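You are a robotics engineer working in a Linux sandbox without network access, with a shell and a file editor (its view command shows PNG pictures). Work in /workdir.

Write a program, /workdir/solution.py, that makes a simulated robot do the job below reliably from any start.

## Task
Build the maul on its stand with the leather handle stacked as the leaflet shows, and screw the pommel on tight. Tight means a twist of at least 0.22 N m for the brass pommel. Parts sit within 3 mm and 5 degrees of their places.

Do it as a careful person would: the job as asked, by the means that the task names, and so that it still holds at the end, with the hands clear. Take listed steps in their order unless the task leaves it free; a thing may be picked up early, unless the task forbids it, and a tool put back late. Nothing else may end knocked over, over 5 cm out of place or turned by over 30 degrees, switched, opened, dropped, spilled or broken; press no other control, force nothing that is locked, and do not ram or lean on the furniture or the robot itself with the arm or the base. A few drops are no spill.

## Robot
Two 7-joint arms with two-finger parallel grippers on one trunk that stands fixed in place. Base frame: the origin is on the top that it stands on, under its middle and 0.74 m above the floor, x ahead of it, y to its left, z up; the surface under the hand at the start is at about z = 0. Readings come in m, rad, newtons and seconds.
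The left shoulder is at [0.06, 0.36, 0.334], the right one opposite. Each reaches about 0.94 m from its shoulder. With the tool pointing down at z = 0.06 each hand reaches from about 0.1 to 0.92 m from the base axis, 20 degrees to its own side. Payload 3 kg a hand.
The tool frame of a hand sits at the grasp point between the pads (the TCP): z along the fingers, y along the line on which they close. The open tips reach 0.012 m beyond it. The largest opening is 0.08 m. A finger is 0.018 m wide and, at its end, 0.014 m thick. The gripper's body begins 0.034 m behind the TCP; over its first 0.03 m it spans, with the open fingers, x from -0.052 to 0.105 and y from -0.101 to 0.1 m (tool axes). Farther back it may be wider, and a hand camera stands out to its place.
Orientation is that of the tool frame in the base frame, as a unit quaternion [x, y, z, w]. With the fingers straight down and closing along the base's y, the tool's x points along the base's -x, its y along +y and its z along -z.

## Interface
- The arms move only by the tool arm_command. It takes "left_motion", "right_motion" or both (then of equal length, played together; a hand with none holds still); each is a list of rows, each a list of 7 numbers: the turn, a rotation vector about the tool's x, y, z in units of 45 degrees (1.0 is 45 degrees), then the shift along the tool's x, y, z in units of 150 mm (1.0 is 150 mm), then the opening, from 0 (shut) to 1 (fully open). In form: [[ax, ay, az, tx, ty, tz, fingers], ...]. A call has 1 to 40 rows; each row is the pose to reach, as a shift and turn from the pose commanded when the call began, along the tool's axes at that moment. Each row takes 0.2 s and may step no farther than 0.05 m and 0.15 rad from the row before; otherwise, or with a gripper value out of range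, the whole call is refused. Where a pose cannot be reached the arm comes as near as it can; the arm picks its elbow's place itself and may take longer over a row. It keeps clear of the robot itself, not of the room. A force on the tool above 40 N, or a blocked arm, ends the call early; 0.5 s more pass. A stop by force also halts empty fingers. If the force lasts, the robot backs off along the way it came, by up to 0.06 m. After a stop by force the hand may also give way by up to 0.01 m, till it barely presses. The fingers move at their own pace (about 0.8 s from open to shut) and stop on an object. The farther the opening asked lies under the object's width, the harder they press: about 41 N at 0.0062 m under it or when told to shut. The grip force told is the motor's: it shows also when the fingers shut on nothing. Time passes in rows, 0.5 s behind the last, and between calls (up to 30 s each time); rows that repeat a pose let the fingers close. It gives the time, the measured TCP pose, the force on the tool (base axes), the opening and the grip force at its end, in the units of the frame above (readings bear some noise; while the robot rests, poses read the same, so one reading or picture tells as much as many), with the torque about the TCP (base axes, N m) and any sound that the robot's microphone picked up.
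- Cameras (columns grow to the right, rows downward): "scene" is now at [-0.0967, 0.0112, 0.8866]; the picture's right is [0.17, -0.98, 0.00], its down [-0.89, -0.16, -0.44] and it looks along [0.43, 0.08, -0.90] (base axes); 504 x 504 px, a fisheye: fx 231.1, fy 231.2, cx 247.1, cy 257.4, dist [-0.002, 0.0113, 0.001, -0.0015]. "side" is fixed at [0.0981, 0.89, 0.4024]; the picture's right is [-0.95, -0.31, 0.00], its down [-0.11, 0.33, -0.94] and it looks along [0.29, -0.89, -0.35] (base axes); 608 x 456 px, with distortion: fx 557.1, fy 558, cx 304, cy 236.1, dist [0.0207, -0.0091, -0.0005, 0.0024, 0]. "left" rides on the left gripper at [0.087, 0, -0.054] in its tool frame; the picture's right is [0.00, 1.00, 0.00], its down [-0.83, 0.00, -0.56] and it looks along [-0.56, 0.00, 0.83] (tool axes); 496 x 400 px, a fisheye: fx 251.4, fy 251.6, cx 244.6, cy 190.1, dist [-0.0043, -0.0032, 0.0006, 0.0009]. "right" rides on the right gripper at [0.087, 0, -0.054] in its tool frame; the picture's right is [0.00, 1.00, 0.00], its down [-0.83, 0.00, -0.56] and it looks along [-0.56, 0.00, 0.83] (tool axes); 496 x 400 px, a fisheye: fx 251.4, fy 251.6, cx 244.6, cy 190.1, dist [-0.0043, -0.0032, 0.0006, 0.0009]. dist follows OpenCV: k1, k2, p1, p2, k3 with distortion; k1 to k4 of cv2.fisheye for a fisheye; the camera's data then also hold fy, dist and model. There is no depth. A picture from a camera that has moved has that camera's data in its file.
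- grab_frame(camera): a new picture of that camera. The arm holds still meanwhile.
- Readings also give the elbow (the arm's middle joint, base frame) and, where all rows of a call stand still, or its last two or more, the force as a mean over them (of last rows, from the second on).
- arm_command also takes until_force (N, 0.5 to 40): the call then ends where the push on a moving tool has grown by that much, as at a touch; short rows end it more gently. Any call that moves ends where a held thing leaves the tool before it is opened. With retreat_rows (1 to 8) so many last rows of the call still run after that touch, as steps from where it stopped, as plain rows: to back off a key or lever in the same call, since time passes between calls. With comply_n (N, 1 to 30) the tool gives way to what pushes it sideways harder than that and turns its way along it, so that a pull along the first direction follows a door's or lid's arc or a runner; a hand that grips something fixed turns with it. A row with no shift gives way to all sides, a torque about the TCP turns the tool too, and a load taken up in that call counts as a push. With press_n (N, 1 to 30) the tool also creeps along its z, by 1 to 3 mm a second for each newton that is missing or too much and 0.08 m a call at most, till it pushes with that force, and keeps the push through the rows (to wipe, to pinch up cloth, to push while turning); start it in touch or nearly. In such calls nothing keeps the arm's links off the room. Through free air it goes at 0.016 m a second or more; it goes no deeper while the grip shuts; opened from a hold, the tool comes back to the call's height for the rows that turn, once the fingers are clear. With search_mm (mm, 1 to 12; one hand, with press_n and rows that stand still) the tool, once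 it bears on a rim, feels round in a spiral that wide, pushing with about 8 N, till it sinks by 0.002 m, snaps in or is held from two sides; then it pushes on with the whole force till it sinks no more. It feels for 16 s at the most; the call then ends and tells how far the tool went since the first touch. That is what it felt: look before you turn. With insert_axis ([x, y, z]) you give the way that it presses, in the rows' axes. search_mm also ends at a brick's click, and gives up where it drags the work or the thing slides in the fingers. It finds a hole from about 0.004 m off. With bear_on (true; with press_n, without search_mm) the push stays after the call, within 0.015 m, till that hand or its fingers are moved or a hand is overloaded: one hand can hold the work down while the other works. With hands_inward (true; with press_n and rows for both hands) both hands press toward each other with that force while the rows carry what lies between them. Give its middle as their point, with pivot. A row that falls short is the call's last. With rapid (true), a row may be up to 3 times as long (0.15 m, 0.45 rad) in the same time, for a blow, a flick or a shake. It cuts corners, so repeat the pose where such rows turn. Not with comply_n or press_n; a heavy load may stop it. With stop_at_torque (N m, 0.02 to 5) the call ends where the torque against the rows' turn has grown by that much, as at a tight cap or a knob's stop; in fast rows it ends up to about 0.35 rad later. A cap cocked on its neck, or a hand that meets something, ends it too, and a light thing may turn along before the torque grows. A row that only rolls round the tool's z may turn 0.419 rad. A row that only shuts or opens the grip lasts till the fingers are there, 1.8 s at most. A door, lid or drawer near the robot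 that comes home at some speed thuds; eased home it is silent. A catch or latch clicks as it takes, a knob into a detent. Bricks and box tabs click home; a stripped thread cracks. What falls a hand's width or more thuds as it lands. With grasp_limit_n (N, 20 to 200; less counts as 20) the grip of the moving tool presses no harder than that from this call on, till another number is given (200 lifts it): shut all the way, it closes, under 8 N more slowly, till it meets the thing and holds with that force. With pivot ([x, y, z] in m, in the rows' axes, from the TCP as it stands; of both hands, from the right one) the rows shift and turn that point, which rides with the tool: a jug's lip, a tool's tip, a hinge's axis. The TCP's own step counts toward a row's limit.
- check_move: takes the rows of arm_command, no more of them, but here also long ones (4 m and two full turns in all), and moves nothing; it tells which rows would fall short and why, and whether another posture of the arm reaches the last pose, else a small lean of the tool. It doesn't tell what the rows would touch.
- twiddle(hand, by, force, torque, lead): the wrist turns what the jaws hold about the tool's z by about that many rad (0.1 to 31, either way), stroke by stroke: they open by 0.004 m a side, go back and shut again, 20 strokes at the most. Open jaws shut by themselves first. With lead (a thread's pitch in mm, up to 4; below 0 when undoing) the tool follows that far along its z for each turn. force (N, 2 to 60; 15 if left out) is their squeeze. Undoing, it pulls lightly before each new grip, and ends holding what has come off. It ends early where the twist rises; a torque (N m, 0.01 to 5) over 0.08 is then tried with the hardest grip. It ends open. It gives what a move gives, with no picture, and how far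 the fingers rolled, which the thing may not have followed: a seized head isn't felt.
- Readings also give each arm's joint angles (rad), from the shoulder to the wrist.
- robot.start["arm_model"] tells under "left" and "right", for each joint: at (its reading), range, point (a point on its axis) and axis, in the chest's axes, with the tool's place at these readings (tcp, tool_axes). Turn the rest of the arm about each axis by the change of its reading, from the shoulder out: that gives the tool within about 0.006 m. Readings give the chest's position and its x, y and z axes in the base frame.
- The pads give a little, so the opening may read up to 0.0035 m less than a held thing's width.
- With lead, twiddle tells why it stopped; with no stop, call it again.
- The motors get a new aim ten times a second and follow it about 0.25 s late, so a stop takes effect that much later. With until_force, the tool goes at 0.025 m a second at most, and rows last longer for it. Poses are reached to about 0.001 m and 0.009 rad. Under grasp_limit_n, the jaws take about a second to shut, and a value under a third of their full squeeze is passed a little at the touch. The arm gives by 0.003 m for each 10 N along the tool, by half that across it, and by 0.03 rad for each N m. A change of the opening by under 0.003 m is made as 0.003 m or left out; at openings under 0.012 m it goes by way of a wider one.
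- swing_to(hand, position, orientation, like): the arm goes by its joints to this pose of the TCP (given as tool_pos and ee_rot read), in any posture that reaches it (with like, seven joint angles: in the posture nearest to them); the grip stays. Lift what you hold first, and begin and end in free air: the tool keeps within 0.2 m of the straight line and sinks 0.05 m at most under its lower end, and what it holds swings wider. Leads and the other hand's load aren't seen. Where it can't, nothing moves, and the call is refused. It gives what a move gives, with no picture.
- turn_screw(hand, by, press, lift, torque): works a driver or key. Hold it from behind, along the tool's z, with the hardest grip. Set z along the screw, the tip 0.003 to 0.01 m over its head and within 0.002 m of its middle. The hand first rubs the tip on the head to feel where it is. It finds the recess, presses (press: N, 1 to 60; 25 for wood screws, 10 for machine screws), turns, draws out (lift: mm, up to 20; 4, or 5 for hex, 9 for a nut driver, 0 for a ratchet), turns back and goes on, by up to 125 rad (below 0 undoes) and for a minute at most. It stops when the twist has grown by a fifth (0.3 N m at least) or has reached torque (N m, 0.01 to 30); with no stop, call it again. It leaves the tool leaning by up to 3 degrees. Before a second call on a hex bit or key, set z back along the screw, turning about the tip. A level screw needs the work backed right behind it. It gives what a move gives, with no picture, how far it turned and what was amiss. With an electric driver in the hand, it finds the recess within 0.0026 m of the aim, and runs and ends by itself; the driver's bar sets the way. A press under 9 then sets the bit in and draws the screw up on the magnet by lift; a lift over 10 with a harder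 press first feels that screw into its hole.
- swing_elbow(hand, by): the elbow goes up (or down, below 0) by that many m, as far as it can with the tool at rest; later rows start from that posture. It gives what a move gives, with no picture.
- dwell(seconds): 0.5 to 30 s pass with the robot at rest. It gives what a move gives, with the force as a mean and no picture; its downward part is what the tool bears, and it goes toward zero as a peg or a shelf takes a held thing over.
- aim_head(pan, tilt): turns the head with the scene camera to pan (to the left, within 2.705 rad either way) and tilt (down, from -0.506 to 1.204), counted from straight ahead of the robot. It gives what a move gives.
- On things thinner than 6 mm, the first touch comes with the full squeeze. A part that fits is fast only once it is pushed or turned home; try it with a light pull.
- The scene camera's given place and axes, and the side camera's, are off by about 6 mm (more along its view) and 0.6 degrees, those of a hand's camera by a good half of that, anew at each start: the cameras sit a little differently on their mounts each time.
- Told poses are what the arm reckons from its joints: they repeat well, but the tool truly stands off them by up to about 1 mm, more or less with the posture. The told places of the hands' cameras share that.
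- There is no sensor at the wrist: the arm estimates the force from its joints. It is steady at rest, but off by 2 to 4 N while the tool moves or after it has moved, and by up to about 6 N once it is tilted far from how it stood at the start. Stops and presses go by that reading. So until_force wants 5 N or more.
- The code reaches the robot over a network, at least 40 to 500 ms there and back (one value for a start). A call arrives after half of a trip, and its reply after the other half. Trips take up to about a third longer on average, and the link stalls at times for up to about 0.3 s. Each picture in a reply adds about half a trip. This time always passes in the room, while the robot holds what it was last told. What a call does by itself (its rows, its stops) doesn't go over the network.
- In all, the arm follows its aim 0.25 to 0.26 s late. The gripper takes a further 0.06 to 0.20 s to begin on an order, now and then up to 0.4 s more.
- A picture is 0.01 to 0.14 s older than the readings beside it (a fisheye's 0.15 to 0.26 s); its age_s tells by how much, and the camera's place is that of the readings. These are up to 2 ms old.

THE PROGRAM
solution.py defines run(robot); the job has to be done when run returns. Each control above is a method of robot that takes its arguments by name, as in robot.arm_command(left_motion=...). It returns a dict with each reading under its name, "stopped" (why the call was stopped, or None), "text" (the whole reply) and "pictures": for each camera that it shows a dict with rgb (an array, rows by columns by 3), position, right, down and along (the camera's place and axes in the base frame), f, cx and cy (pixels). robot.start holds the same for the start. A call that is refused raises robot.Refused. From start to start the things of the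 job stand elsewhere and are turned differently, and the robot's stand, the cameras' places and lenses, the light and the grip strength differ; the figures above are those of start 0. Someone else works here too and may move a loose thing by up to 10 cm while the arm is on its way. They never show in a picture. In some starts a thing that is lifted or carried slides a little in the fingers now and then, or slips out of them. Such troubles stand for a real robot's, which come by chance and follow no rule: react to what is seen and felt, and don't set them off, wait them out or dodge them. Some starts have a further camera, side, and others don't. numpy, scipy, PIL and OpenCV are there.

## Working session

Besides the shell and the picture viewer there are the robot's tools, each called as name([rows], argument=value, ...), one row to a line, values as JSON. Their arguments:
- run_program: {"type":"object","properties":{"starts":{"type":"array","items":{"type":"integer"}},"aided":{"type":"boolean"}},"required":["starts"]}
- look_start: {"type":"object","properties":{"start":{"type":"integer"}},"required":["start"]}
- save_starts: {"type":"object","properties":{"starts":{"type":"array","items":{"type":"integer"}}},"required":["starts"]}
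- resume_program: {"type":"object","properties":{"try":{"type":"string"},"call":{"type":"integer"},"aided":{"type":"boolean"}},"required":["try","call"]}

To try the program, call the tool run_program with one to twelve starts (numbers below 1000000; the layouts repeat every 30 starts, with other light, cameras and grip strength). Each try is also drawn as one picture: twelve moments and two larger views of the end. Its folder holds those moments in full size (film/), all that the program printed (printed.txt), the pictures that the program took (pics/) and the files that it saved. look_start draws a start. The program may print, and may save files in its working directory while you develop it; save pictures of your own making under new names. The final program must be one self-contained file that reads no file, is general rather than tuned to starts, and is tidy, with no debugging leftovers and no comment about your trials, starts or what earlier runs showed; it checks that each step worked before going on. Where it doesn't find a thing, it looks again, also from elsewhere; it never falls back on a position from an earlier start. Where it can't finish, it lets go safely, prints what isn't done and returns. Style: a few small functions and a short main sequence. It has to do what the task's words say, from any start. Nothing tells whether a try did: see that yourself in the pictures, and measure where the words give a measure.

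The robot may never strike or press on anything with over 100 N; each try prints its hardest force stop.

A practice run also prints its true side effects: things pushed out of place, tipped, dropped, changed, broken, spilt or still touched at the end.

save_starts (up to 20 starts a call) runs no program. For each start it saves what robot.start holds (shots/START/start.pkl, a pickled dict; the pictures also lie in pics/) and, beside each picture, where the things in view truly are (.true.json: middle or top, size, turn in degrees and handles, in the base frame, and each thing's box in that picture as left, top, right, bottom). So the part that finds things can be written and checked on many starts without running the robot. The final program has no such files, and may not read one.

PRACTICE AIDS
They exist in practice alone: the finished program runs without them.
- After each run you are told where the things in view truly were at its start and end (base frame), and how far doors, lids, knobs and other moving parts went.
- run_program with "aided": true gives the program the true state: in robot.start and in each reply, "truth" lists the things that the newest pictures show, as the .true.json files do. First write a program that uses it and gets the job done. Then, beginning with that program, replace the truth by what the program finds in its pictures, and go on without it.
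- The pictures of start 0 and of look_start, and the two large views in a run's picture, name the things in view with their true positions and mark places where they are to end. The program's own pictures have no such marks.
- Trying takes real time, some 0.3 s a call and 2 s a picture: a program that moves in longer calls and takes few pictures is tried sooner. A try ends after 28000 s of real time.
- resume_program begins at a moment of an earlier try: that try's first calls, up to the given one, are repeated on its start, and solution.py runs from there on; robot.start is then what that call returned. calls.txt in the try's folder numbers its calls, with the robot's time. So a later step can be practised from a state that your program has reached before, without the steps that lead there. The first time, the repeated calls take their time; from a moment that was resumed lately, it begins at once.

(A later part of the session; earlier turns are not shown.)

run_program(starts=[338,346,331,332,334,336,337,339,340,342,343,345])

```text
start 338: the program ran to its end; ended at 749 s after 452 calls; force stops 0; side effects: none; picture: runs/043_start338/film.png
truly, at the start (base frame, m): maul stand middle [0.353, 0.069, 0.013], turned -118.0 degrees; maul rod middle [0.581, 0.376, 0.014], turned -3.0 degrees; maul head middle [0.34, 0.49, 0.044], turned 21.0 degrees; brass bolster middle [0.373, 0.411, 0.015], turned -47.0 degrees; black leather disc middle [0.132, -0.251, 0.006], turned 167.0 degrees; turquoise leather spacer middle [0.26, 0.41, 0.02], turned -90.0 degrees; tan leather disc middle [0.39, -0.121, 0.015], turned -137.0 degrees; natural leather disc middle [0.362, 0.326, 0.015], turned 81.0 degrees; red leather spacer middle [0.26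, -0.13, 0.02], turned -90.0 degrees; tan leather disc middle [0.387, 0.241, 0.015], turned -166.0 degrees; red leather spacer middle [0.33, -0.34, 0.02], turned -90.0 degrees; natural leather disc middle [0.446, -0.211, 0.013], turned 159.0 degrees; tan leather disc middle [0.261, -0.283, 0.015], turned -123.0 degrees; turquoise leather spacer middle [0.33, -0.27, 0.02], turned -90.0 degrees; black leather disc middle [0.208, 0.423, 0.011], turned -179.0 degrees; steel washer middle [0.26, -0.2, 0.019], turned -90.0 degrees
truly, at the end (base frame, m): maul stand middle [0.353, 0.069, 0.013], turned -118.0 degrees; maul rod middle [0.353, 0.069, 0.122], turned 5.0 degrees; maul head middle [0.352, 0.069, 0.062], turned -5.0 degrees; brass bolster middle [0.352, 0.069, 0.102], turned -73.0 degrees; black leather disc middle [0.353, 0.069, 0.206], turned 81.0 degrees; turquoise leather spacer middle [0.353, 0.069, 0.122], turned -123.0 degrees; tan leather disc middle [0.353, 0.069, 0.16], turned -129.0 degrees; natural leather disc middle [0.352, 0.07, 0.143], turned 22.0 degrees; red leather spacer middle [0.353, 0.069, 0.151], turned -131.0 degrees; tan leather disc middle [0.352, 0.069, 0.131], turned 137.0 degrees; red leather spacer middle [0.353, 0.07, 0.168], turned -55.0 degrees; natural leather disc middle [0.353, 0.069, 0.177], turned 91.0 degrees; tan leather disc middle [0.353, 0.07, 0.189], turned -178.0 degrees; turquoise leather spacer middle [0.353, 0.069, 0.197], turned -101.0 degrees; black leather disc middle [0.353, 0.069, 0.114], turned 117.0 degrees; steel washer middle [0.352, 0.069, 0.213], turned -116.0 degrees
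The maul is built and its pommel is tight.

start 346: the program ran to its end; ended at 756 s after 447 calls; force stops 0; side effects: none; picture: runs/043_start346/film.png
truly, at the start (base frame, m): maul stand middle [0.341, 0.091, 0.013], turned -82.0 degrees; maul rod middle [0.325, 0.711, -0.015], turned 163.0 degrees; maul head middle [0.407, 0.359, 0.044], turned 73.0 degrees; brass bolster middle [0.399, 0.504, 0.015], turned -85.0 degrees; black leather disc middle [0.091, -0.139, 0.006], turned -20.0 degrees; turquoise leather spacer middle [0.258, 0.421, 0.02], turned -90.0 degrees; tan leather disc middle [0.401, -0.162, 0.015], turned 21.0 degrees; natural leather disc middle [0.41, 0.282, 0.015], turned 147.0 degrees; red leather spacer middle [0.26, -0.13, 0.02], turned -90.0 degrees; tan leather disc middle [0.206, 0.497, 0.011], turned -76.0 degrees; red leather spacer middle [0.33, -0.34, 0.02], turned -90.0 degrees; natural leather disc middle [0.301, -0.388, 0.012], turned 101.0 degrees; tan leather disc middle [0.117, -0.222, 0.006], turned 30.0 degrees; turquoise leather spacer middle [0.33, -0.27, 0.02], turned -90.0 degrees; black leather disc middle [0.258, 0.351, 0.015], turned -90.0 degrees; steel washer middle [0.26, -0.2, 0.019], turned -90.0 degrees
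truly, at the end (base frame, m): maul stand middle [0.341, 0.091, 0.013], turned -82.0 degrees; maul rod middle [0.341, 0.091, 0.122], turned -19.0 degrees; maul head middle [0.34, 0.091, 0.062], turned 54.0 degrees; brass bolster middle [0.34, 0.091, 0.102], turned -134.0 degrees; black leather disc middle [0.34, 0.091, 0.206], turned -55.0 degrees; turquoise leather spacer middle [0.341, 0.091, 0.122], turned -117.0 degrees; tan leather disc middle [0.341, 0.091, 0.131], turned 31.0 degrees; natural leather disc middle [0.34, 0.091, 0.177], turned 145.0 degrees; red leather spacer middle [0.341, 0.091, 0.168], turned -124.0 degrees; tan leather disc middle [0.34, 0.091, 0.16], turned -112.0 degrees; red leather spacer middle [0.34, 0.091, 0.151], turned -65.0 degrees; natural leather disc middle [0.34, 0.091, 0.143], turned 40.0 degrees; tan leather disc middle [0.34, 0.091, 0.189], turned -50.0 degrees; turquoise leather spacer middle [0.34, 0.091, 0.197], turned -107.0 degrees; black leather disc middle [0.34, 0.092, 0.114], turned -64.0 degrees; steel washer middle [0.34, 0.091, 0.213], turned -95.0 degrees
The maul is built and its pommel is tight.

start 331: the program ran to its end; ended at 692 s after 441 calls; force stops 0; side effects: none; picture: runs/043_start331/film.png
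truly, at the start (base frame, m): maul stand middle [0.33, 0.07, 0.013], turned 62.0 degrees; maul rod middle [0.416, 0.5, 0.113], turned -25.0 degrees; maul head middle [0.365, 0.345, 0.044], turned -90.0 degrees; brass bolster middle [0.443, 0.316, 0.014], turned -94.0 degrees; black leather disc middle [0.214, -0.241, 0.013], turned -90.0 degrees; turquoise leather spacer middle [0.26, 0.41, 0.02], turned -90.0 degrees; tan leather disc middle [0.354, -0.222, 0.015], turned 1.0 degrees; natural leather disc middle [0.3, 0.466, 0.015], turned 47.0 degrees; red leather spacer middle [0.26, -0.13, 0.02], turned -90.0 degrees; tan leather disc middle [0.29, 0.527, 0.012], turned -76.0 degrees; red leather spacer middle [0.33, -0.34, 0.02], turned -90.0 degrees; natural leather disc middle [0.398, -0.129, 0.015], turned 100.0 degrees; tan leather disc middle [0.144, -0.192, 0.006], turned 83.0 degrees; turquoise leather spacer middle [0.33, -0.27, 0.02], turned -90.0 degrees; black leather disc middle [0.435, 0.426, 0.015], turned 124.0 degrees; steel washer middle [0.26, -0.2, 0.019], turned -90.0 degrees
truly, at the end (base frame, m): maul stand middle [0.33, 0.07, 0.013], turned 62.0 degrees; maul rod middle [0.33, 0.07, 0.122], turned -55.0 degrees; maul head middle [0.331, 0.07, 0.062], turned -146.0 degrees; brass bolster middle [0.33, 0.07, 0.102], turned -56.0 degrees; black leather disc middle [0.33, 0.07, 0.206], turned -86.0 degrees; turquoise leather spacer middle [0.33, 0.07, 0.122], turned -163.0 degrees; tan leather disc middle [0.33, 0.07, 0.131], turned -28.0 degrees; natural leather disc middle [0.33, 0.07, 0.177], turned -72.0 degrees; red leather spacer middle [0.33, 0.07, 0.151], turned -133.0 degrees; tan leather disc middle [0.33, 0.07, 0.189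], turned -86.0 degrees; red leather spacer middle [0.33, 0.07, 0.168], turned -118.0 degrees; natural leather disc middle [0.33, 0.07, 0.143], turned 104.0 degrees; tan leather disc middle [0.33, 0.07, 0.16], turned 9.0 degrees; turquoise leather spacer middle [0.33, 0.07, 0.197], turned -116.0 degrees; black leather disc middle [0.33, 0.07, 0.114], turned 64.0 degrees; steel washer middle [0.33, 0.07, 0.213], turned -132.0 degrees
the bolster slipped out of the fingers; trying again
The maul is built and its pommel is tight.

start 332: the program ran to its end; ended at 703 s after 410 calls; force stops 0; side effects: none; picture: runs/043_start332/film.png
truly, at the start (base frame, m): maul stand middle [0.322, 0.042, 0.013], turned -176.0 degrees; maul rod middle [0.331, 0.44, 0.113], turned 57.0 degrees; maul head middle [0.359, 0.353, 0.044], turned -90.0 degrees; brass bolster middle [0.392, 0.282, 0.015], turned -42.0 degrees; black leather disc middle [0.161, -0.138, 0.006], turned 103.0 degrees; turquoise leather spacer middle [0.255, 0.419, 0.02], turned -90.0 degrees; tan leather disc middle [0.416, -0.375, 0.015], turned 165.0 degrees; natural leather disc middle [0.254, 0.279, 0.015], turned -90.0 degrees; red leather spacer middle [0.26, -0.13, 0.02], turned -90.0 degrees; tan leather disc middle [0.422, 0.45, 0.015], turned 30.0 degrees; red leather spacer middle [0.33, -0.34, 0.02], turned -90.0 degrees; natural leather disc middle [0.365, -0.139, 0.015], turned 150.0 degrees; tan leather disc middle [0.171, -0.21, 0.006], turned -81.0 degrees; turquoise leather spacer middle [0.33, -0.27, 0.02], turned -90.0 degrees; black leather disc middle [0.22, 0.495, 0.015], turned -16.0 degrees; steel washer middle [0.26, -0.2, 0.019], turned -90.0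 degrees
truly, at the end (base frame, m): maul stand middle [0.322, 0.042, 0.013], turned -176.0 degrees; maul rod middle [0.322, 0.042, 0.122], turned 7.0 degrees; maul head middle [0.322, 0.042, 0.062], turned -136.0 degrees; brass bolster middle [0.322, 0.042, 0.102], turned -79.0 degrees; black leather disc middle [0.322, 0.042, 0.206], turned 80.0 degrees; turquoise leather spacer middle [0.322, 0.042, 0.122], turned -98.0 degrees; tan leather disc middle [0.322, 0.042, 0.131], turned -173.0 degrees; natural leather disc middle [0.321, 0.042, 0.143], turned -70.0 degrees; red leather spacer middle [0.322, 0.042, 0.168], turned -127.0 degrees; tan leather disc middle [0.322, 0.042, 0.16], turned 19.0 degrees; red leather spacer middle [0.321, 0.042, 0.151], turned -68.0 degrees; natural leather disc middle [0.322, 0.042, 0.177], turned 171.0 degrees; tan leather disc middle [0.322, 0.042, 0.189], turned -134.0 degrees; turquoise leather spacer middle [0.322, 0.042, 0.197], turned -113.0 degrees; black leather disc middle [0.322, 0.042, 0.114], turned -44.0 degrees; steel washer middle [0.322, 0.042, 0.213], turned -127.0 degrees
The maul is built and its pommel is tight.

start 334: the program ran to its end; ended at 656 s after 409 calls; force stops 0; side effects: none; picture: runs/043_start334/film.png
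truly, at the start (base frame, m): maul stand middle [0.33, 0.012, 0.013], turned 1.0 degrees; maul rod middle [0.353, 0.368, 0.113], turned 98.0 degrees; maul head middle [0.394, 0.516, 0.044], turned -171.0 degrees; brass bolster middle [0.376, 0.254, 0.015], turned 26.0 degrees; black leather disc middle [0.16, -0.118, 0.006], turned -51.0 degrees; turquoise leather spacer middle [0.256, 0.419, 0.02], turned -89.0 degrees; tan leather disc middle [0.344, -0.133, 0.015], turned 30.0 degrees; natural leather disc middle [0.44, 0.436, 0.014], turned -74.0 degrees; red leather spacer middle [0.259, -0.138, 0.02], turned -90.0 degrees; tan leather disc middle [0.261, 0.51, 0.015], turned -116.0 degrees; red leather spacer middle [0.329, -0.348, 0.02], turned -90.0 degrees; natural leather disc middle [0.407, -0.132, 0.015], turned 109.0 degrees; tan leather disc middle [0.207, -0.24, 0.011], turned -3.0 degrees; turquoise leather spacer middle [0.329, -0.278, 0.02], turned -90.0 degrees; black leather disc middle [0.257, 0.349, 0.015], turned -89.0 degrees; steel washer middle [0.259, -0.208, 0.019], turned -90.0 degrees
truly, at the end (base frame, m): maul stand middle [0.33, 0.012, 0.013], turned 1.0 degrees; maul rod middle [0.329, 0.012, 0.122], turned 63.0 degrees; maul head middle [0.329, 0.013, 0.062], turned 117.0 degrees; brass bolster middle [0.329, 0.012, 0.102], turned -30.0 degrees; black leather disc middle [0.329, 0.012, 0.206], turned -107.0 degrees; turquoise leather spacer middle [0.329, 0.012, 0.122], turned -87.0 degrees; tan leather disc middle [0.329, 0.012, 0.16], turned 93.0 degrees; natural leather disc middle [0.33, 0.012, 0.143], turned -133.0 degrees; red leather spacer middle [0.329, 0.012, 0.168], turned -117.0 degrees; tan leather disc middle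 [0.33, 0.012, 0.131], turned 172.0 degrees; red leather spacer middle [0.329, 0.012, 0.151], turned -71.0 degrees; natural leather disc middle [0.329, 0.012, 0.177], turned 142.0 degrees; tan leather disc middle [0.329, 0.012, 0.189], turned -44.0 degrees; turquoise leather spacer middle [0.329, 0.012, 0.197], turned -117.0 degrees; black leather disc middle [0.329, 0.012, 0.114], turned -58.0 degrees; steel washer middle [0.329, 0.012, 0.213], turned -91.0 degrees
The maul is built and its pommel is tight.

start 336: the program ran to its end; ended at 874 s after 437 calls; force stops 0; side effects: none; picture: runs/043_start336/film.png
truly, at the start (base frame, m): maul stand middle [0.353, 0.08, 0.013], turned -81.0 degrees; maul rod middle [0.577, 0.465, 0.015], turned -12.0 degrees; maul head middle [0.345, 0.538, 0.041], turned -147.0 degrees; brass bolster middle [0.365, 0.27, 0.015], turned -90.0 degrees; black leather disc middle [0.182, -0.252, 0.006], turned 98.0 degrees; turquoise leather spacer middle [0.26, 0.41, 0.02], turned -90.0 degrees; tan leather disc middle [0.447, -0.283, 0.013], turned 84.0 degrees; natural leather disc middle [0.214, 0.52, 0.012], turned -134.0 degrees; red leather spacer middle [0.26, -0.13, 0.02], turned -90.0 degrees; tan leather disc middle [0.445, 0.343, 0.013], turned -69.0 degrees; red leather spacer middle [0.33, -0.34, 0.02], turned -90.0 degrees; natural leather disc middle [0.394, -0.166, 0.015], turned -73.0 degrees; tan leather disc middle [0.221, -0.309, 0.015], turned -72.0 degrees; turquoise leather spacer middle [0.33, -0.27, 0.02], turned -90.0 degrees; black leather disc middle [0.26, 0.34, 0.015], turned -90.0 degrees; steel washer middle [0.26, -0.2, 0.019], turned -90.0 degrees
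truly, at the end (base frame, m): maul stand middle [0.353, 0.08, 0.013], turned -81.0 degrees; maul rod middle [0.353, 0.08, 0.122], turned 42.0 degrees; maul head middle [0.353, 0.081, 0.062], turned -163.0 degrees; brass bolster middle [0.353, 0.08, 0.102], turned -77.0 degrees; black leather disc middle [0.352, 0.08, 0.205], turned 43.0 degrees; turquoise leather spacer middle [0.352, 0.08, 0.197], turned -107.0 degrees; tan leather disc middle [0.352, 0.08, 0.16], turned 72.0 degrees; natural leather disc middle [0.352, 0.08, 0.177], turned -166.0 degrees; red leather spacer middle [0.352, 0.08, 0.151], turned -138.0 degrees; tan leather disc middle [0.352, 0.081, 0.189], turned -84.0 degrees; red leather spacer middle [0.352, 0.08, 0.168], turned -91.0 degrees; natural leather disc middle [0.352, 0.081, 0.143], turned -88.0 degrees; tan leather disc middle [0.352, 0.081, 0.131], turned -88.0 degrees; turquoise leather spacer middle [0.352, 0.08, 0.122], turned -137.0 degrees; black leather disc middle [0.352, 0.08, 0.114], turned -62.0 degrees; steel washer middle [0.352, 0.08, 0.213], turned -137.0 degrees
The maul is built and its pommel is tight.

start 337: the program ran to its end; ended at 639 s after 406 calls; force stops 0; side effects: none; picture: runs/043_start337/film.png
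truly, at the start (base frame, m): maul stand middle [0.325, 0.07, 0.013], turned -159.0 degrees; maul rod middle [0.416, 0.432, 0.113], turned -128.0 degrees; maul head middle [0.357, 0.352, 0.044], turned -89.0 degrees; brass bolster middle [0.394, 0.246, 0.015], turned 87.0 degrees; black leather disc middle [0.234, -0.252, 0.015], turned 102.0 degrees; turquoise leather spacer middle [0.251, 0.415, 0.02], turned -89.0 degrees; tan leather disc middle [0.324, -0.166, 0.015], turned -112.0 degrees; natural leather disc middle [0.252, 0.275, 0.015], turned -89.0 degrees; red leather spacer middle [0.261, -0.13, 0.02], turned -90.0 degrees; tan leather disc middle [0.219, 0.477, 0.015], turned -93.0 degrees; red leather spacer middle [0.332, -0.34, 0.02], turned -90.0 degrees; natural leather disc middle [0.392, -0.175, 0.015], turned -22.0 degrees; tan leather disc middle [0.157, -0.246, 0.006], turned 83.0 degrees; turquoise leather spacer middle [0.332, -0.27, 0.02], turned -90.0 degrees; black leather disc middle [0.371, 0.504, 0.015], turned 18.0 degrees; steel washer middle [0.261, -0.2, 0.019], turned -90.0 degrees
truly, at the end (base frame, m): maul stand middle [0.325, 0.07, 0.013], turned -159.0 degrees; maul rod middle [0.325, 0.07, 0.122], turned -156.0 degrees; maul head middle [0.325, 0.07, 0.062], turned -65.0 degrees; brass bolster middle [0.325, 0.071, 0.102], turned 54.0 degrees; black leather disc middle [0.325, 0.07, 0.114], turned 81.0 degrees; turquoise leather spacer middle [0.325, 0.07, 0.122], turned -80.0 degrees; tan leather disc middle [0.325, 0.07, 0.16], turned -118.0 degrees; natural leather disc middle [0.325, 0.07, 0.143], turned -81.0 degrees; red leather spacer middle [0.325, 0.071, 0.168], turned -130.0 degrees; tan leather disc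 middle [0.325, 0.07, 0.131], turned -114.0 degrees; red leather spacer middle [0.325, 0.07, 0.151], turned -66.0 degrees; natural leather disc middle [0.325, 0.07, 0.177], turned -13.0 degrees; tan leather disc middle [0.325, 0.07, 0.189], turned 32.0 degrees; turquoise leather spacer middle [0.325, 0.07, 0.197], turned -66.0 degrees; black leather disc middle [0.325, 0.07, 0.206], turned -33.0 degrees; steel washer middle [0.325, 0.07, 0.213], turned -126.0 degrees
The maul is built and its pommel is tight.

start 339: the program ran to its end; ended at 678 s after 405 calls; force stops 0; side effects: none; picture: runs/043_start339/film.png
truly, at the start (base frame, m): maul stand middle [0.299, 0.058, 0.013], turned 7.0 degrees; maul rod middle [0.353, 0.475, 0.113], turned 6.0 degrees; maul head middle [0.377, 0.367, 0.044], turned 108.0 degrees; brass bolster middle [0.255, 0.53, 0.012], turned 143.0 degrees; black leather disc middle [0.164, -0.108, 0.006], turned -173.0 degrees; turquoise leather spacer middle [0.26, 0.41, 0.02], turned -90.0 degrees; tan leather disc middle [0.413, -0.364, 0.015], turned 57.0 degrees; natural leather disc middle [0.421, 0.249, 0.015], turned 164.0 degrees; red leather spacer middle [0.26, -0.13, 0.02], turned -90.0 degrees; tan leather disc middle [0.429, 0.449, 0.015], turned -123.0 degrees; red leather spacer middle [0.33, -0.34, 0.02], turned -90.0 degrees; natural leather disc middle [0.412, -0.215, 0.015], turned -153.0 degrees; tan leather disc middle [0.121, -0.238, 0.006], turned 169.0 degrees; turquoise leather spacer middle [0.33, -0.27, 0.02], turned -90.0 degrees; black leather disc middle [0.364, 0.286, 0.015], turned -65.0 degrees; steel washer middle [0.26, -0.2, 0.019], turned -90.0 degrees
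truly, at the end (base frame, m): maul stand middle [0.299, 0.058, 0.013], turned 7.0 degrees; maul rod middle [0.299, 0.058, 0.122], turned -50.0 degrees; maul head middle [0.298, 0.058, 0.062], turned 117.0 degrees; brass bolster middle [0.298, 0.057, 0.102], turned 150.0 degrees; black leather disc middle [0.298, 0.057, 0.206], turned 138.0 degrees; turquoise leather spacer middle [0.298, 0.057, 0.122], turned -80.0 degrees; tan leather disc middle [0.298, 0.057, 0.189], turned 82.0 degrees; natural leather disc middle [0.298, 0.058, 0.143], turned 115.0 degrees; red leather spacer middle [0.299, 0.057, 0.168], turned -139.0 degrees; tan leather disc middle [0.299, 0.057, 0.131], turned 177.0 degrees; red leather spacer middle [0.298, 0.057, 0.151], turned -48.0 degrees; natural leather disc middle [0.299, 0.057, 0.177], turned -110.0 degrees; tan leather disc middle [0.298, 0.057, 0.16], turned 117.0 degrees; turquoise leather spacer middle [0.298, 0.057, 0.197], turned -110.0 degrees; black leather disc middle [0.298, 0.057, 0.114], turned -120.0 degrees; steel washer middle [0.298, 0.057, 0.213], turned -126.0 degrees
The maul is built and its pommel is tight.

start 340: the program ran to its end; ended at 791 s after 426 calls; force stops 0; side effects: none; picture: runs/043_start340/film.png
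truly, at the start (base frame, m): maul stand middle [0.344, 0.087, 0.013], turned -94.0 degrees; maul rod middle [0.579, 0.435, 0.014], turned -100.0 degrees; maul head middle [0.392, 0.353, 0.044], turned -17.0 degrees; brass bolster middle [0.387, 0.252, 0.015], turned 116.0 degrees; black leather disc middle [0.154, -0.138, 0.006], turned 93.0 degrees; turquoise leather spacer middle [0.26, 0.41, 0.02], turned -90.0 degrees; tan leather disc middle [0.319, -0.134, 0.015], turned 74.0 degrees; natural leather disc middle [0.26, 0.27, 0.015], turned -90.0 degrees; red leather spacer middle [0.26, -0.13, 0.02], turned -90.0 degrees; tan leather disc middle [0.336, 0.505, 0.015], turned -46.0 degrees; red leather spacer middle [0.33, -0.34, 0.02], turned -90.0 degrees; natural leather disc middle [0.396, -0.173, 0.015], turned -101.0 degrees; tan leather disc middle [0.155, -0.258, 0.006], turned 153.0 degrees; turquoise leather spacer middle [0.33, -0.27, 0.02], turned -90.0 degrees; black leather disc middle [0.209, 0.48, 0.011], turned 42.0 degrees; steel washer middle [0.26, -0.2, 0.019], turned -90.0 degrees
truly, at the end (base frame, m): maul stand middle [0.344, 0.087, 0.013], turned -94.0 degrees; maul rod middle [0.344, 0.087, 0.122], turned 89.0 degrees; maul head middle [0.345, 0.087, 0.062], turned -63.0 degrees; brass bolster middle [0.344, 0.087, 0.102], turned 115.0 degrees; black leather disc middle [0.344, 0.087, 0.114], turned 31.0 degrees; turquoise leather spacer middle [0.344, 0.087, 0.122], turned -91.0 degrees; tan leather disc middle [0.344, 0.087, 0.16], turned 46.0 degrees; natural leather disc middle [0.344, 0.087, 0.143], turned -92.0 degrees; red leather spacer middle [0.344, 0.087, 0.151], turned -122.0 degrees; tan leather disc middle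 [0.344, 0.087, 0.131], turned -77.0 degrees; red leather spacer middle [0.344, 0.087, 0.168], turned -76.0 degrees; natural leather disc middle [0.344, 0.087, 0.177], turned -101.0 degrees; tan leather disc middle [0.344, 0.087, 0.189], turned 91.0 degrees; turquoise leather spacer middle [0.344, 0.087, 0.197], turned -107.0 degrees; black leather disc middle [0.344, 0.087, 0.206], turned 52.0 degrees; steel washer middle [0.344, 0.087, 0.213], turned -122.0 degrees
The maul is built and its pommel is tight.

start 342: the program ran to its end; ended at 675 s after 441 calls; force stops 0; side effects: none; picture: runs/043_start342/film.png
truly, at the start (base frame, m): maul stand middle [0.3, 0.023, 0.013], turned -70.0 degrees; maul rod middle [0.352, 0.351, 0.113], turned -106.0 degrees; maul head middle [0.277, 0.504, 0.044], turned -67.0 degrees; brass bolster middle [0.389, 0.268, 0.015], turned -87.0 degrees; black leather disc middle [0.112, -0.229, 0.006], turned -122.0 degrees; turquoise leather spacer middle [0.257, 0.42, 0.02], turned -93.0 degrees; tan leather disc middle [0.422, -0.314, 0.015], turned -39.0 degrees; natural leather disc middle [0.249, 0.28, 0.015], turned -93.0 degrees; red leather spacer middle [0.26, -0.13, 0.02], turned -90.0 degrees; tan leather disc middle [0.416, 0.508, 0.015], turned -77.0 degrees; red leather spacer middle [0.33, -0.34, 0.02], turned -90.0 degrees; natural leather disc middle [0.384, -0.144, 0.015], turned -162.0 degrees; tan leather disc middle [0.181, -0.264, 0.006], turned -157.0 degrees; turquoise leather spacer middle [0.33, -0.27, 0.02], turned -90.0 degrees; black leather disc middle [0.433, 0.369, 0.015], turned 94.0 degrees; steel washer middle [0.26, -0.2, 0.019], turned -90.0 degrees
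truly, at the end (base frame, m): maul stand middle [0.3, 0.023, 0.013], turned -70.0 degrees; maul rod middle [0.3, 0.023, 0.122], turned -126.0 degrees; maul head middle [0.3, 0.023, 0.062], turned -104.0 degrees; brass bolster middle [0.3, 0.023, 0.102], turned -109.0 degrees; black leather disc middle [0.301, 0.022, 0.206], turned 158.0 degrees; turquoise leather spacer middle [0.3, 0.023, 0.122], turned -109.0 degrees; tan leather disc middle [0.3, 0.023, 0.131], turned 45.0 degrees; natural leather disc middle [0.301, 0.022, 0.143], turned -84.0 degrees; red leather spacer middle [0.301, 0.023, 0.168], turned -97.0 degrees; tan leather disc middle [0.3, 0.022, 0.16], turned -99.0 degrees; red leather spacer middle [0.3, 0.023, 0.151], turned -67.0 degrees; natural leather disc middle [0.301, 0.022, 0.177], turned -124.0 degrees; tan leather disc middle [0.301, 0.022, 0.189], turned 151.0 degrees; turquoise leather spacer middle [0.301, 0.022, 0.197], turned -36.0 degrees; black leather disc middle [0.3, 0.023, 0.114], turned 11.0 degrees; steel washer middle [0.301, 0.022, 0.213], turned -112.0 degrees
the black disc slipped out of the fingers; trying again
The maul is built and its pommel is tight.

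start 343: the program ran to its end; ended at 736 s after 443 calls; force stops 0; side effects: none; picture: runs/043_start343/film.png
truly, at the start (base frame, m): maul stand middle [0.37, 0.023, 0.013], turned 6.0 degrees; maul rod middle [0.318, 0.49, 0.113], turned -5.0 degrees; maul head middle [0.394, 0.266, 0.044], turned -114.0 degrees; brass bolster middle [0.424, 0.363, 0.015], turned -8.0 degrees; black leather disc middle [0.26, -0.355, 0.015], turned 166.0 degrees; turquoise leather spacer middle [0.258, 0.417, 0.02], turned -93.0 degrees; tan leather disc middle [0.415, -0.174, 0.015], turned -82.0 degrees; natural leather disc middle [0.252, 0.277, 0.015], turned -93.0 degrees; red leather spacer middle [0.26, -0.13, 0.02], turned -90.0 degrees; tan leather disc middle [0.425, 0.462, 0.015], turned -70.0 degrees; red leather spacer middle [0.33, -0.34, 0.02], turned -90.0 degrees; natural leather disc middle [0.397, -0.101, 0.015], turned -58.0 degrees; tan leather disc middle [0.152, -0.231, 0.006], turned 120.0 degrees; turquoise leather spacer middle [0.33, -0.27, 0.02], turned -90.0 degrees; black leather disc middle [0.358, 0.371, 0.015], turned -157.0 degrees; steel washer middle [0.26, -0.2, 0.019], turned -90.0 degrees
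truly, at the end (base frame, m): maul stand middle [0.37, 0.023, 0.013], turned 6.0 degrees; maul rod middle [0.369, 0.023, 0.122], turned -53.0 degrees; maul head middle [0.369, 0.023, 0.062], turned -167.0 degrees; brass bolster middle [0.369, 0.023, 0.102], turned -47.0 degrees; black leather disc middle [0.369, 0.022, 0.206], turned 136.0 degrees; turquoise leather spacer middle [0.369, 0.023, 0.122], turned -82.0 degrees; tan leather disc middle [0.369, 0.023, 0.131], turned -71.0 degrees; natural leather disc middle [0.369, 0.023, 0.177], turned -86.0 degrees; red leather spacer middle [0.369, 0.023, 0.168], turned -86.0 degrees; tan leather disc middle [0.369, 0.022, 0.16], turned -93.0 degrees; red leather spacer middle [0.369, 0.023, 0.151], turned -51.0 degrees; natural leather disc middle [0.369, 0.023, 0.143], turned -41.0 degrees; tan leather disc middle [0.369, 0.022, 0.189], turned 37.0 degrees; turquoise leather spacer middle [0.369, 0.022, 0.197], turned -53.0 degrees; black leather disc middle [0.369, 0.023, 0.114], turned -177.0 degrees; steel washer middle [0.369, 0.022, 0.213], turned -145.0 degrees
the black disc slipped out of the fingers; trying again
The maul is built and its pommel is tight.

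start 345: the program ran to its end; ended at 681 s after 407 calls; force stops 0; side effects: none; picture: runs/043_start345/film.png
truly, at the start (base frame, m): maul stand middle [0.342, -0.069, 0.013], turned 19.0 degrees; maul rod middle [0.316, 0.383, 0.113], turned 155.0 degrees; maul head middle [0.419, 0.387, 0.044], turned 176.0 degrees; brass bolster middle [0.399, 0.175, 0.015], turned 100.0 degrees; black leather disc middle [0.244, -0.411, 0.015], turned 6.0 degrees; turquoise leather spacer middle [0.256, 0.326, 0.02], turned -90.0 degrees; tan leather disc middle [0.388, -0.476, 0.015], turned -171.0 degrees; natural leather disc middle [0.454, 0.246, 0.006], turned 161.0 degrees; red leather spacer middle [0.26, -0.23, 0.02], turned -90.0 degrees; tan leather disc middle [0.247, 0.428, 0.015], turned 30.0 degrees; red leather spacer middle [0.33, -0.44, 0.02], turned -90.0 degrees; natural leather disc middle [0.461, -0.349, 0.006], turned 147.0 degrees; tan leather disc middle [0.123, -0.214, 0.006], turned 141.0 degrees; turquoise leather spacer middle [0.33, -0.37, 0.02], turned -90.0 degrees; black leather disc middle [0.379, 0.247, 0.015], turned -163.0 degrees; steel washer middle [0.26, -0.3, 0.019], turned -90.0 degrees
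truly, at the end (base frame, m): maul stand middle [0.342, -0.069, 0.013], turned 18.0 degrees; maul rod middle [0.342, -0.069, 0.122], turned 142.0 degrees; maul head middle [0.342, -0.069, 0.062], turned -177.0 degrees; brass bolster middle [0.342, -0.069, 0.102], turned 137.0 degrees; black leather disc middle [0.342, -0.07, 0.114], turned 97.0 degrees; turquoise leather spacer middle [0.342, -0.07, 0.197], turned -68.0 degrees; tan leather disc middle [0.342, -0.069, 0.16], turned -131.0 degrees; natural leather disc middle [0.342, -0.069, 0.177], turned 139.0 degrees; red leather spacer middle [0.342, -0.069, 0.151], turned -84.0 degrees; tan leather disc middle [0.342, -0.07, 0.131], turned 36.0 degrees; red leather spacer middle [0.342, -0.069, 0.168], turned -8.0 degrees; natural leather disc middle [0.342, -0.07, 0.143], turned -174.0 degrees; tan leather disc middle [0.342, -0.069, 0.189], turned 43.0 degrees; turquoise leather spacer middle [0.342, -0.07, 0.122], turned -69.0 degrees; black leather disc middle [0.342, -0.07, 0.206], turned 174.0 degrees; steel washer middle [0.342, -0.07, 0.213], turned -83.0 degrees
The maul is built and its pommel is tight.
```

```bash
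cd /workdir; cat > q19.py <<'EOF'
import sys,glob,cv2,numpy as np
ims=[]
for f in sorted(glob.glob(f'/workdir/runs/{sys.argv[1]}_*/film.png')):
    i=cv2.imread(f)[600:,640:]; b,g,r=np.moveaxis(i.astype(int),-1,0)
    m=(r>230)&(b>230)&(g<40); ys,xs=np.nonzero(m)
    if len(xs)==0: c=(320,200)
    else: c=(np.median(xs),np.median(ys))
    k=2.2; im=cv2.warpAffine(i,np.array([[k,0,150-k*c[0]],[0,k,150-k*c[1]]]),(300,300),flags=cv2.INTER_CUBIC)
    cv2.putText(im,f.split('/')[-2],(3,13),0,0.45,(255,255,255),1); ims.append(im)
while len(ims)%4: ims.append(ims[0]*0)
cv2.imwrite('/workdir/v/m.png',np.vstack([np.hstack(ims[i:i+4]) for i in range(0,len(ims),4)]))
EOF
python q19.py 043
```

```text
(no output)
```

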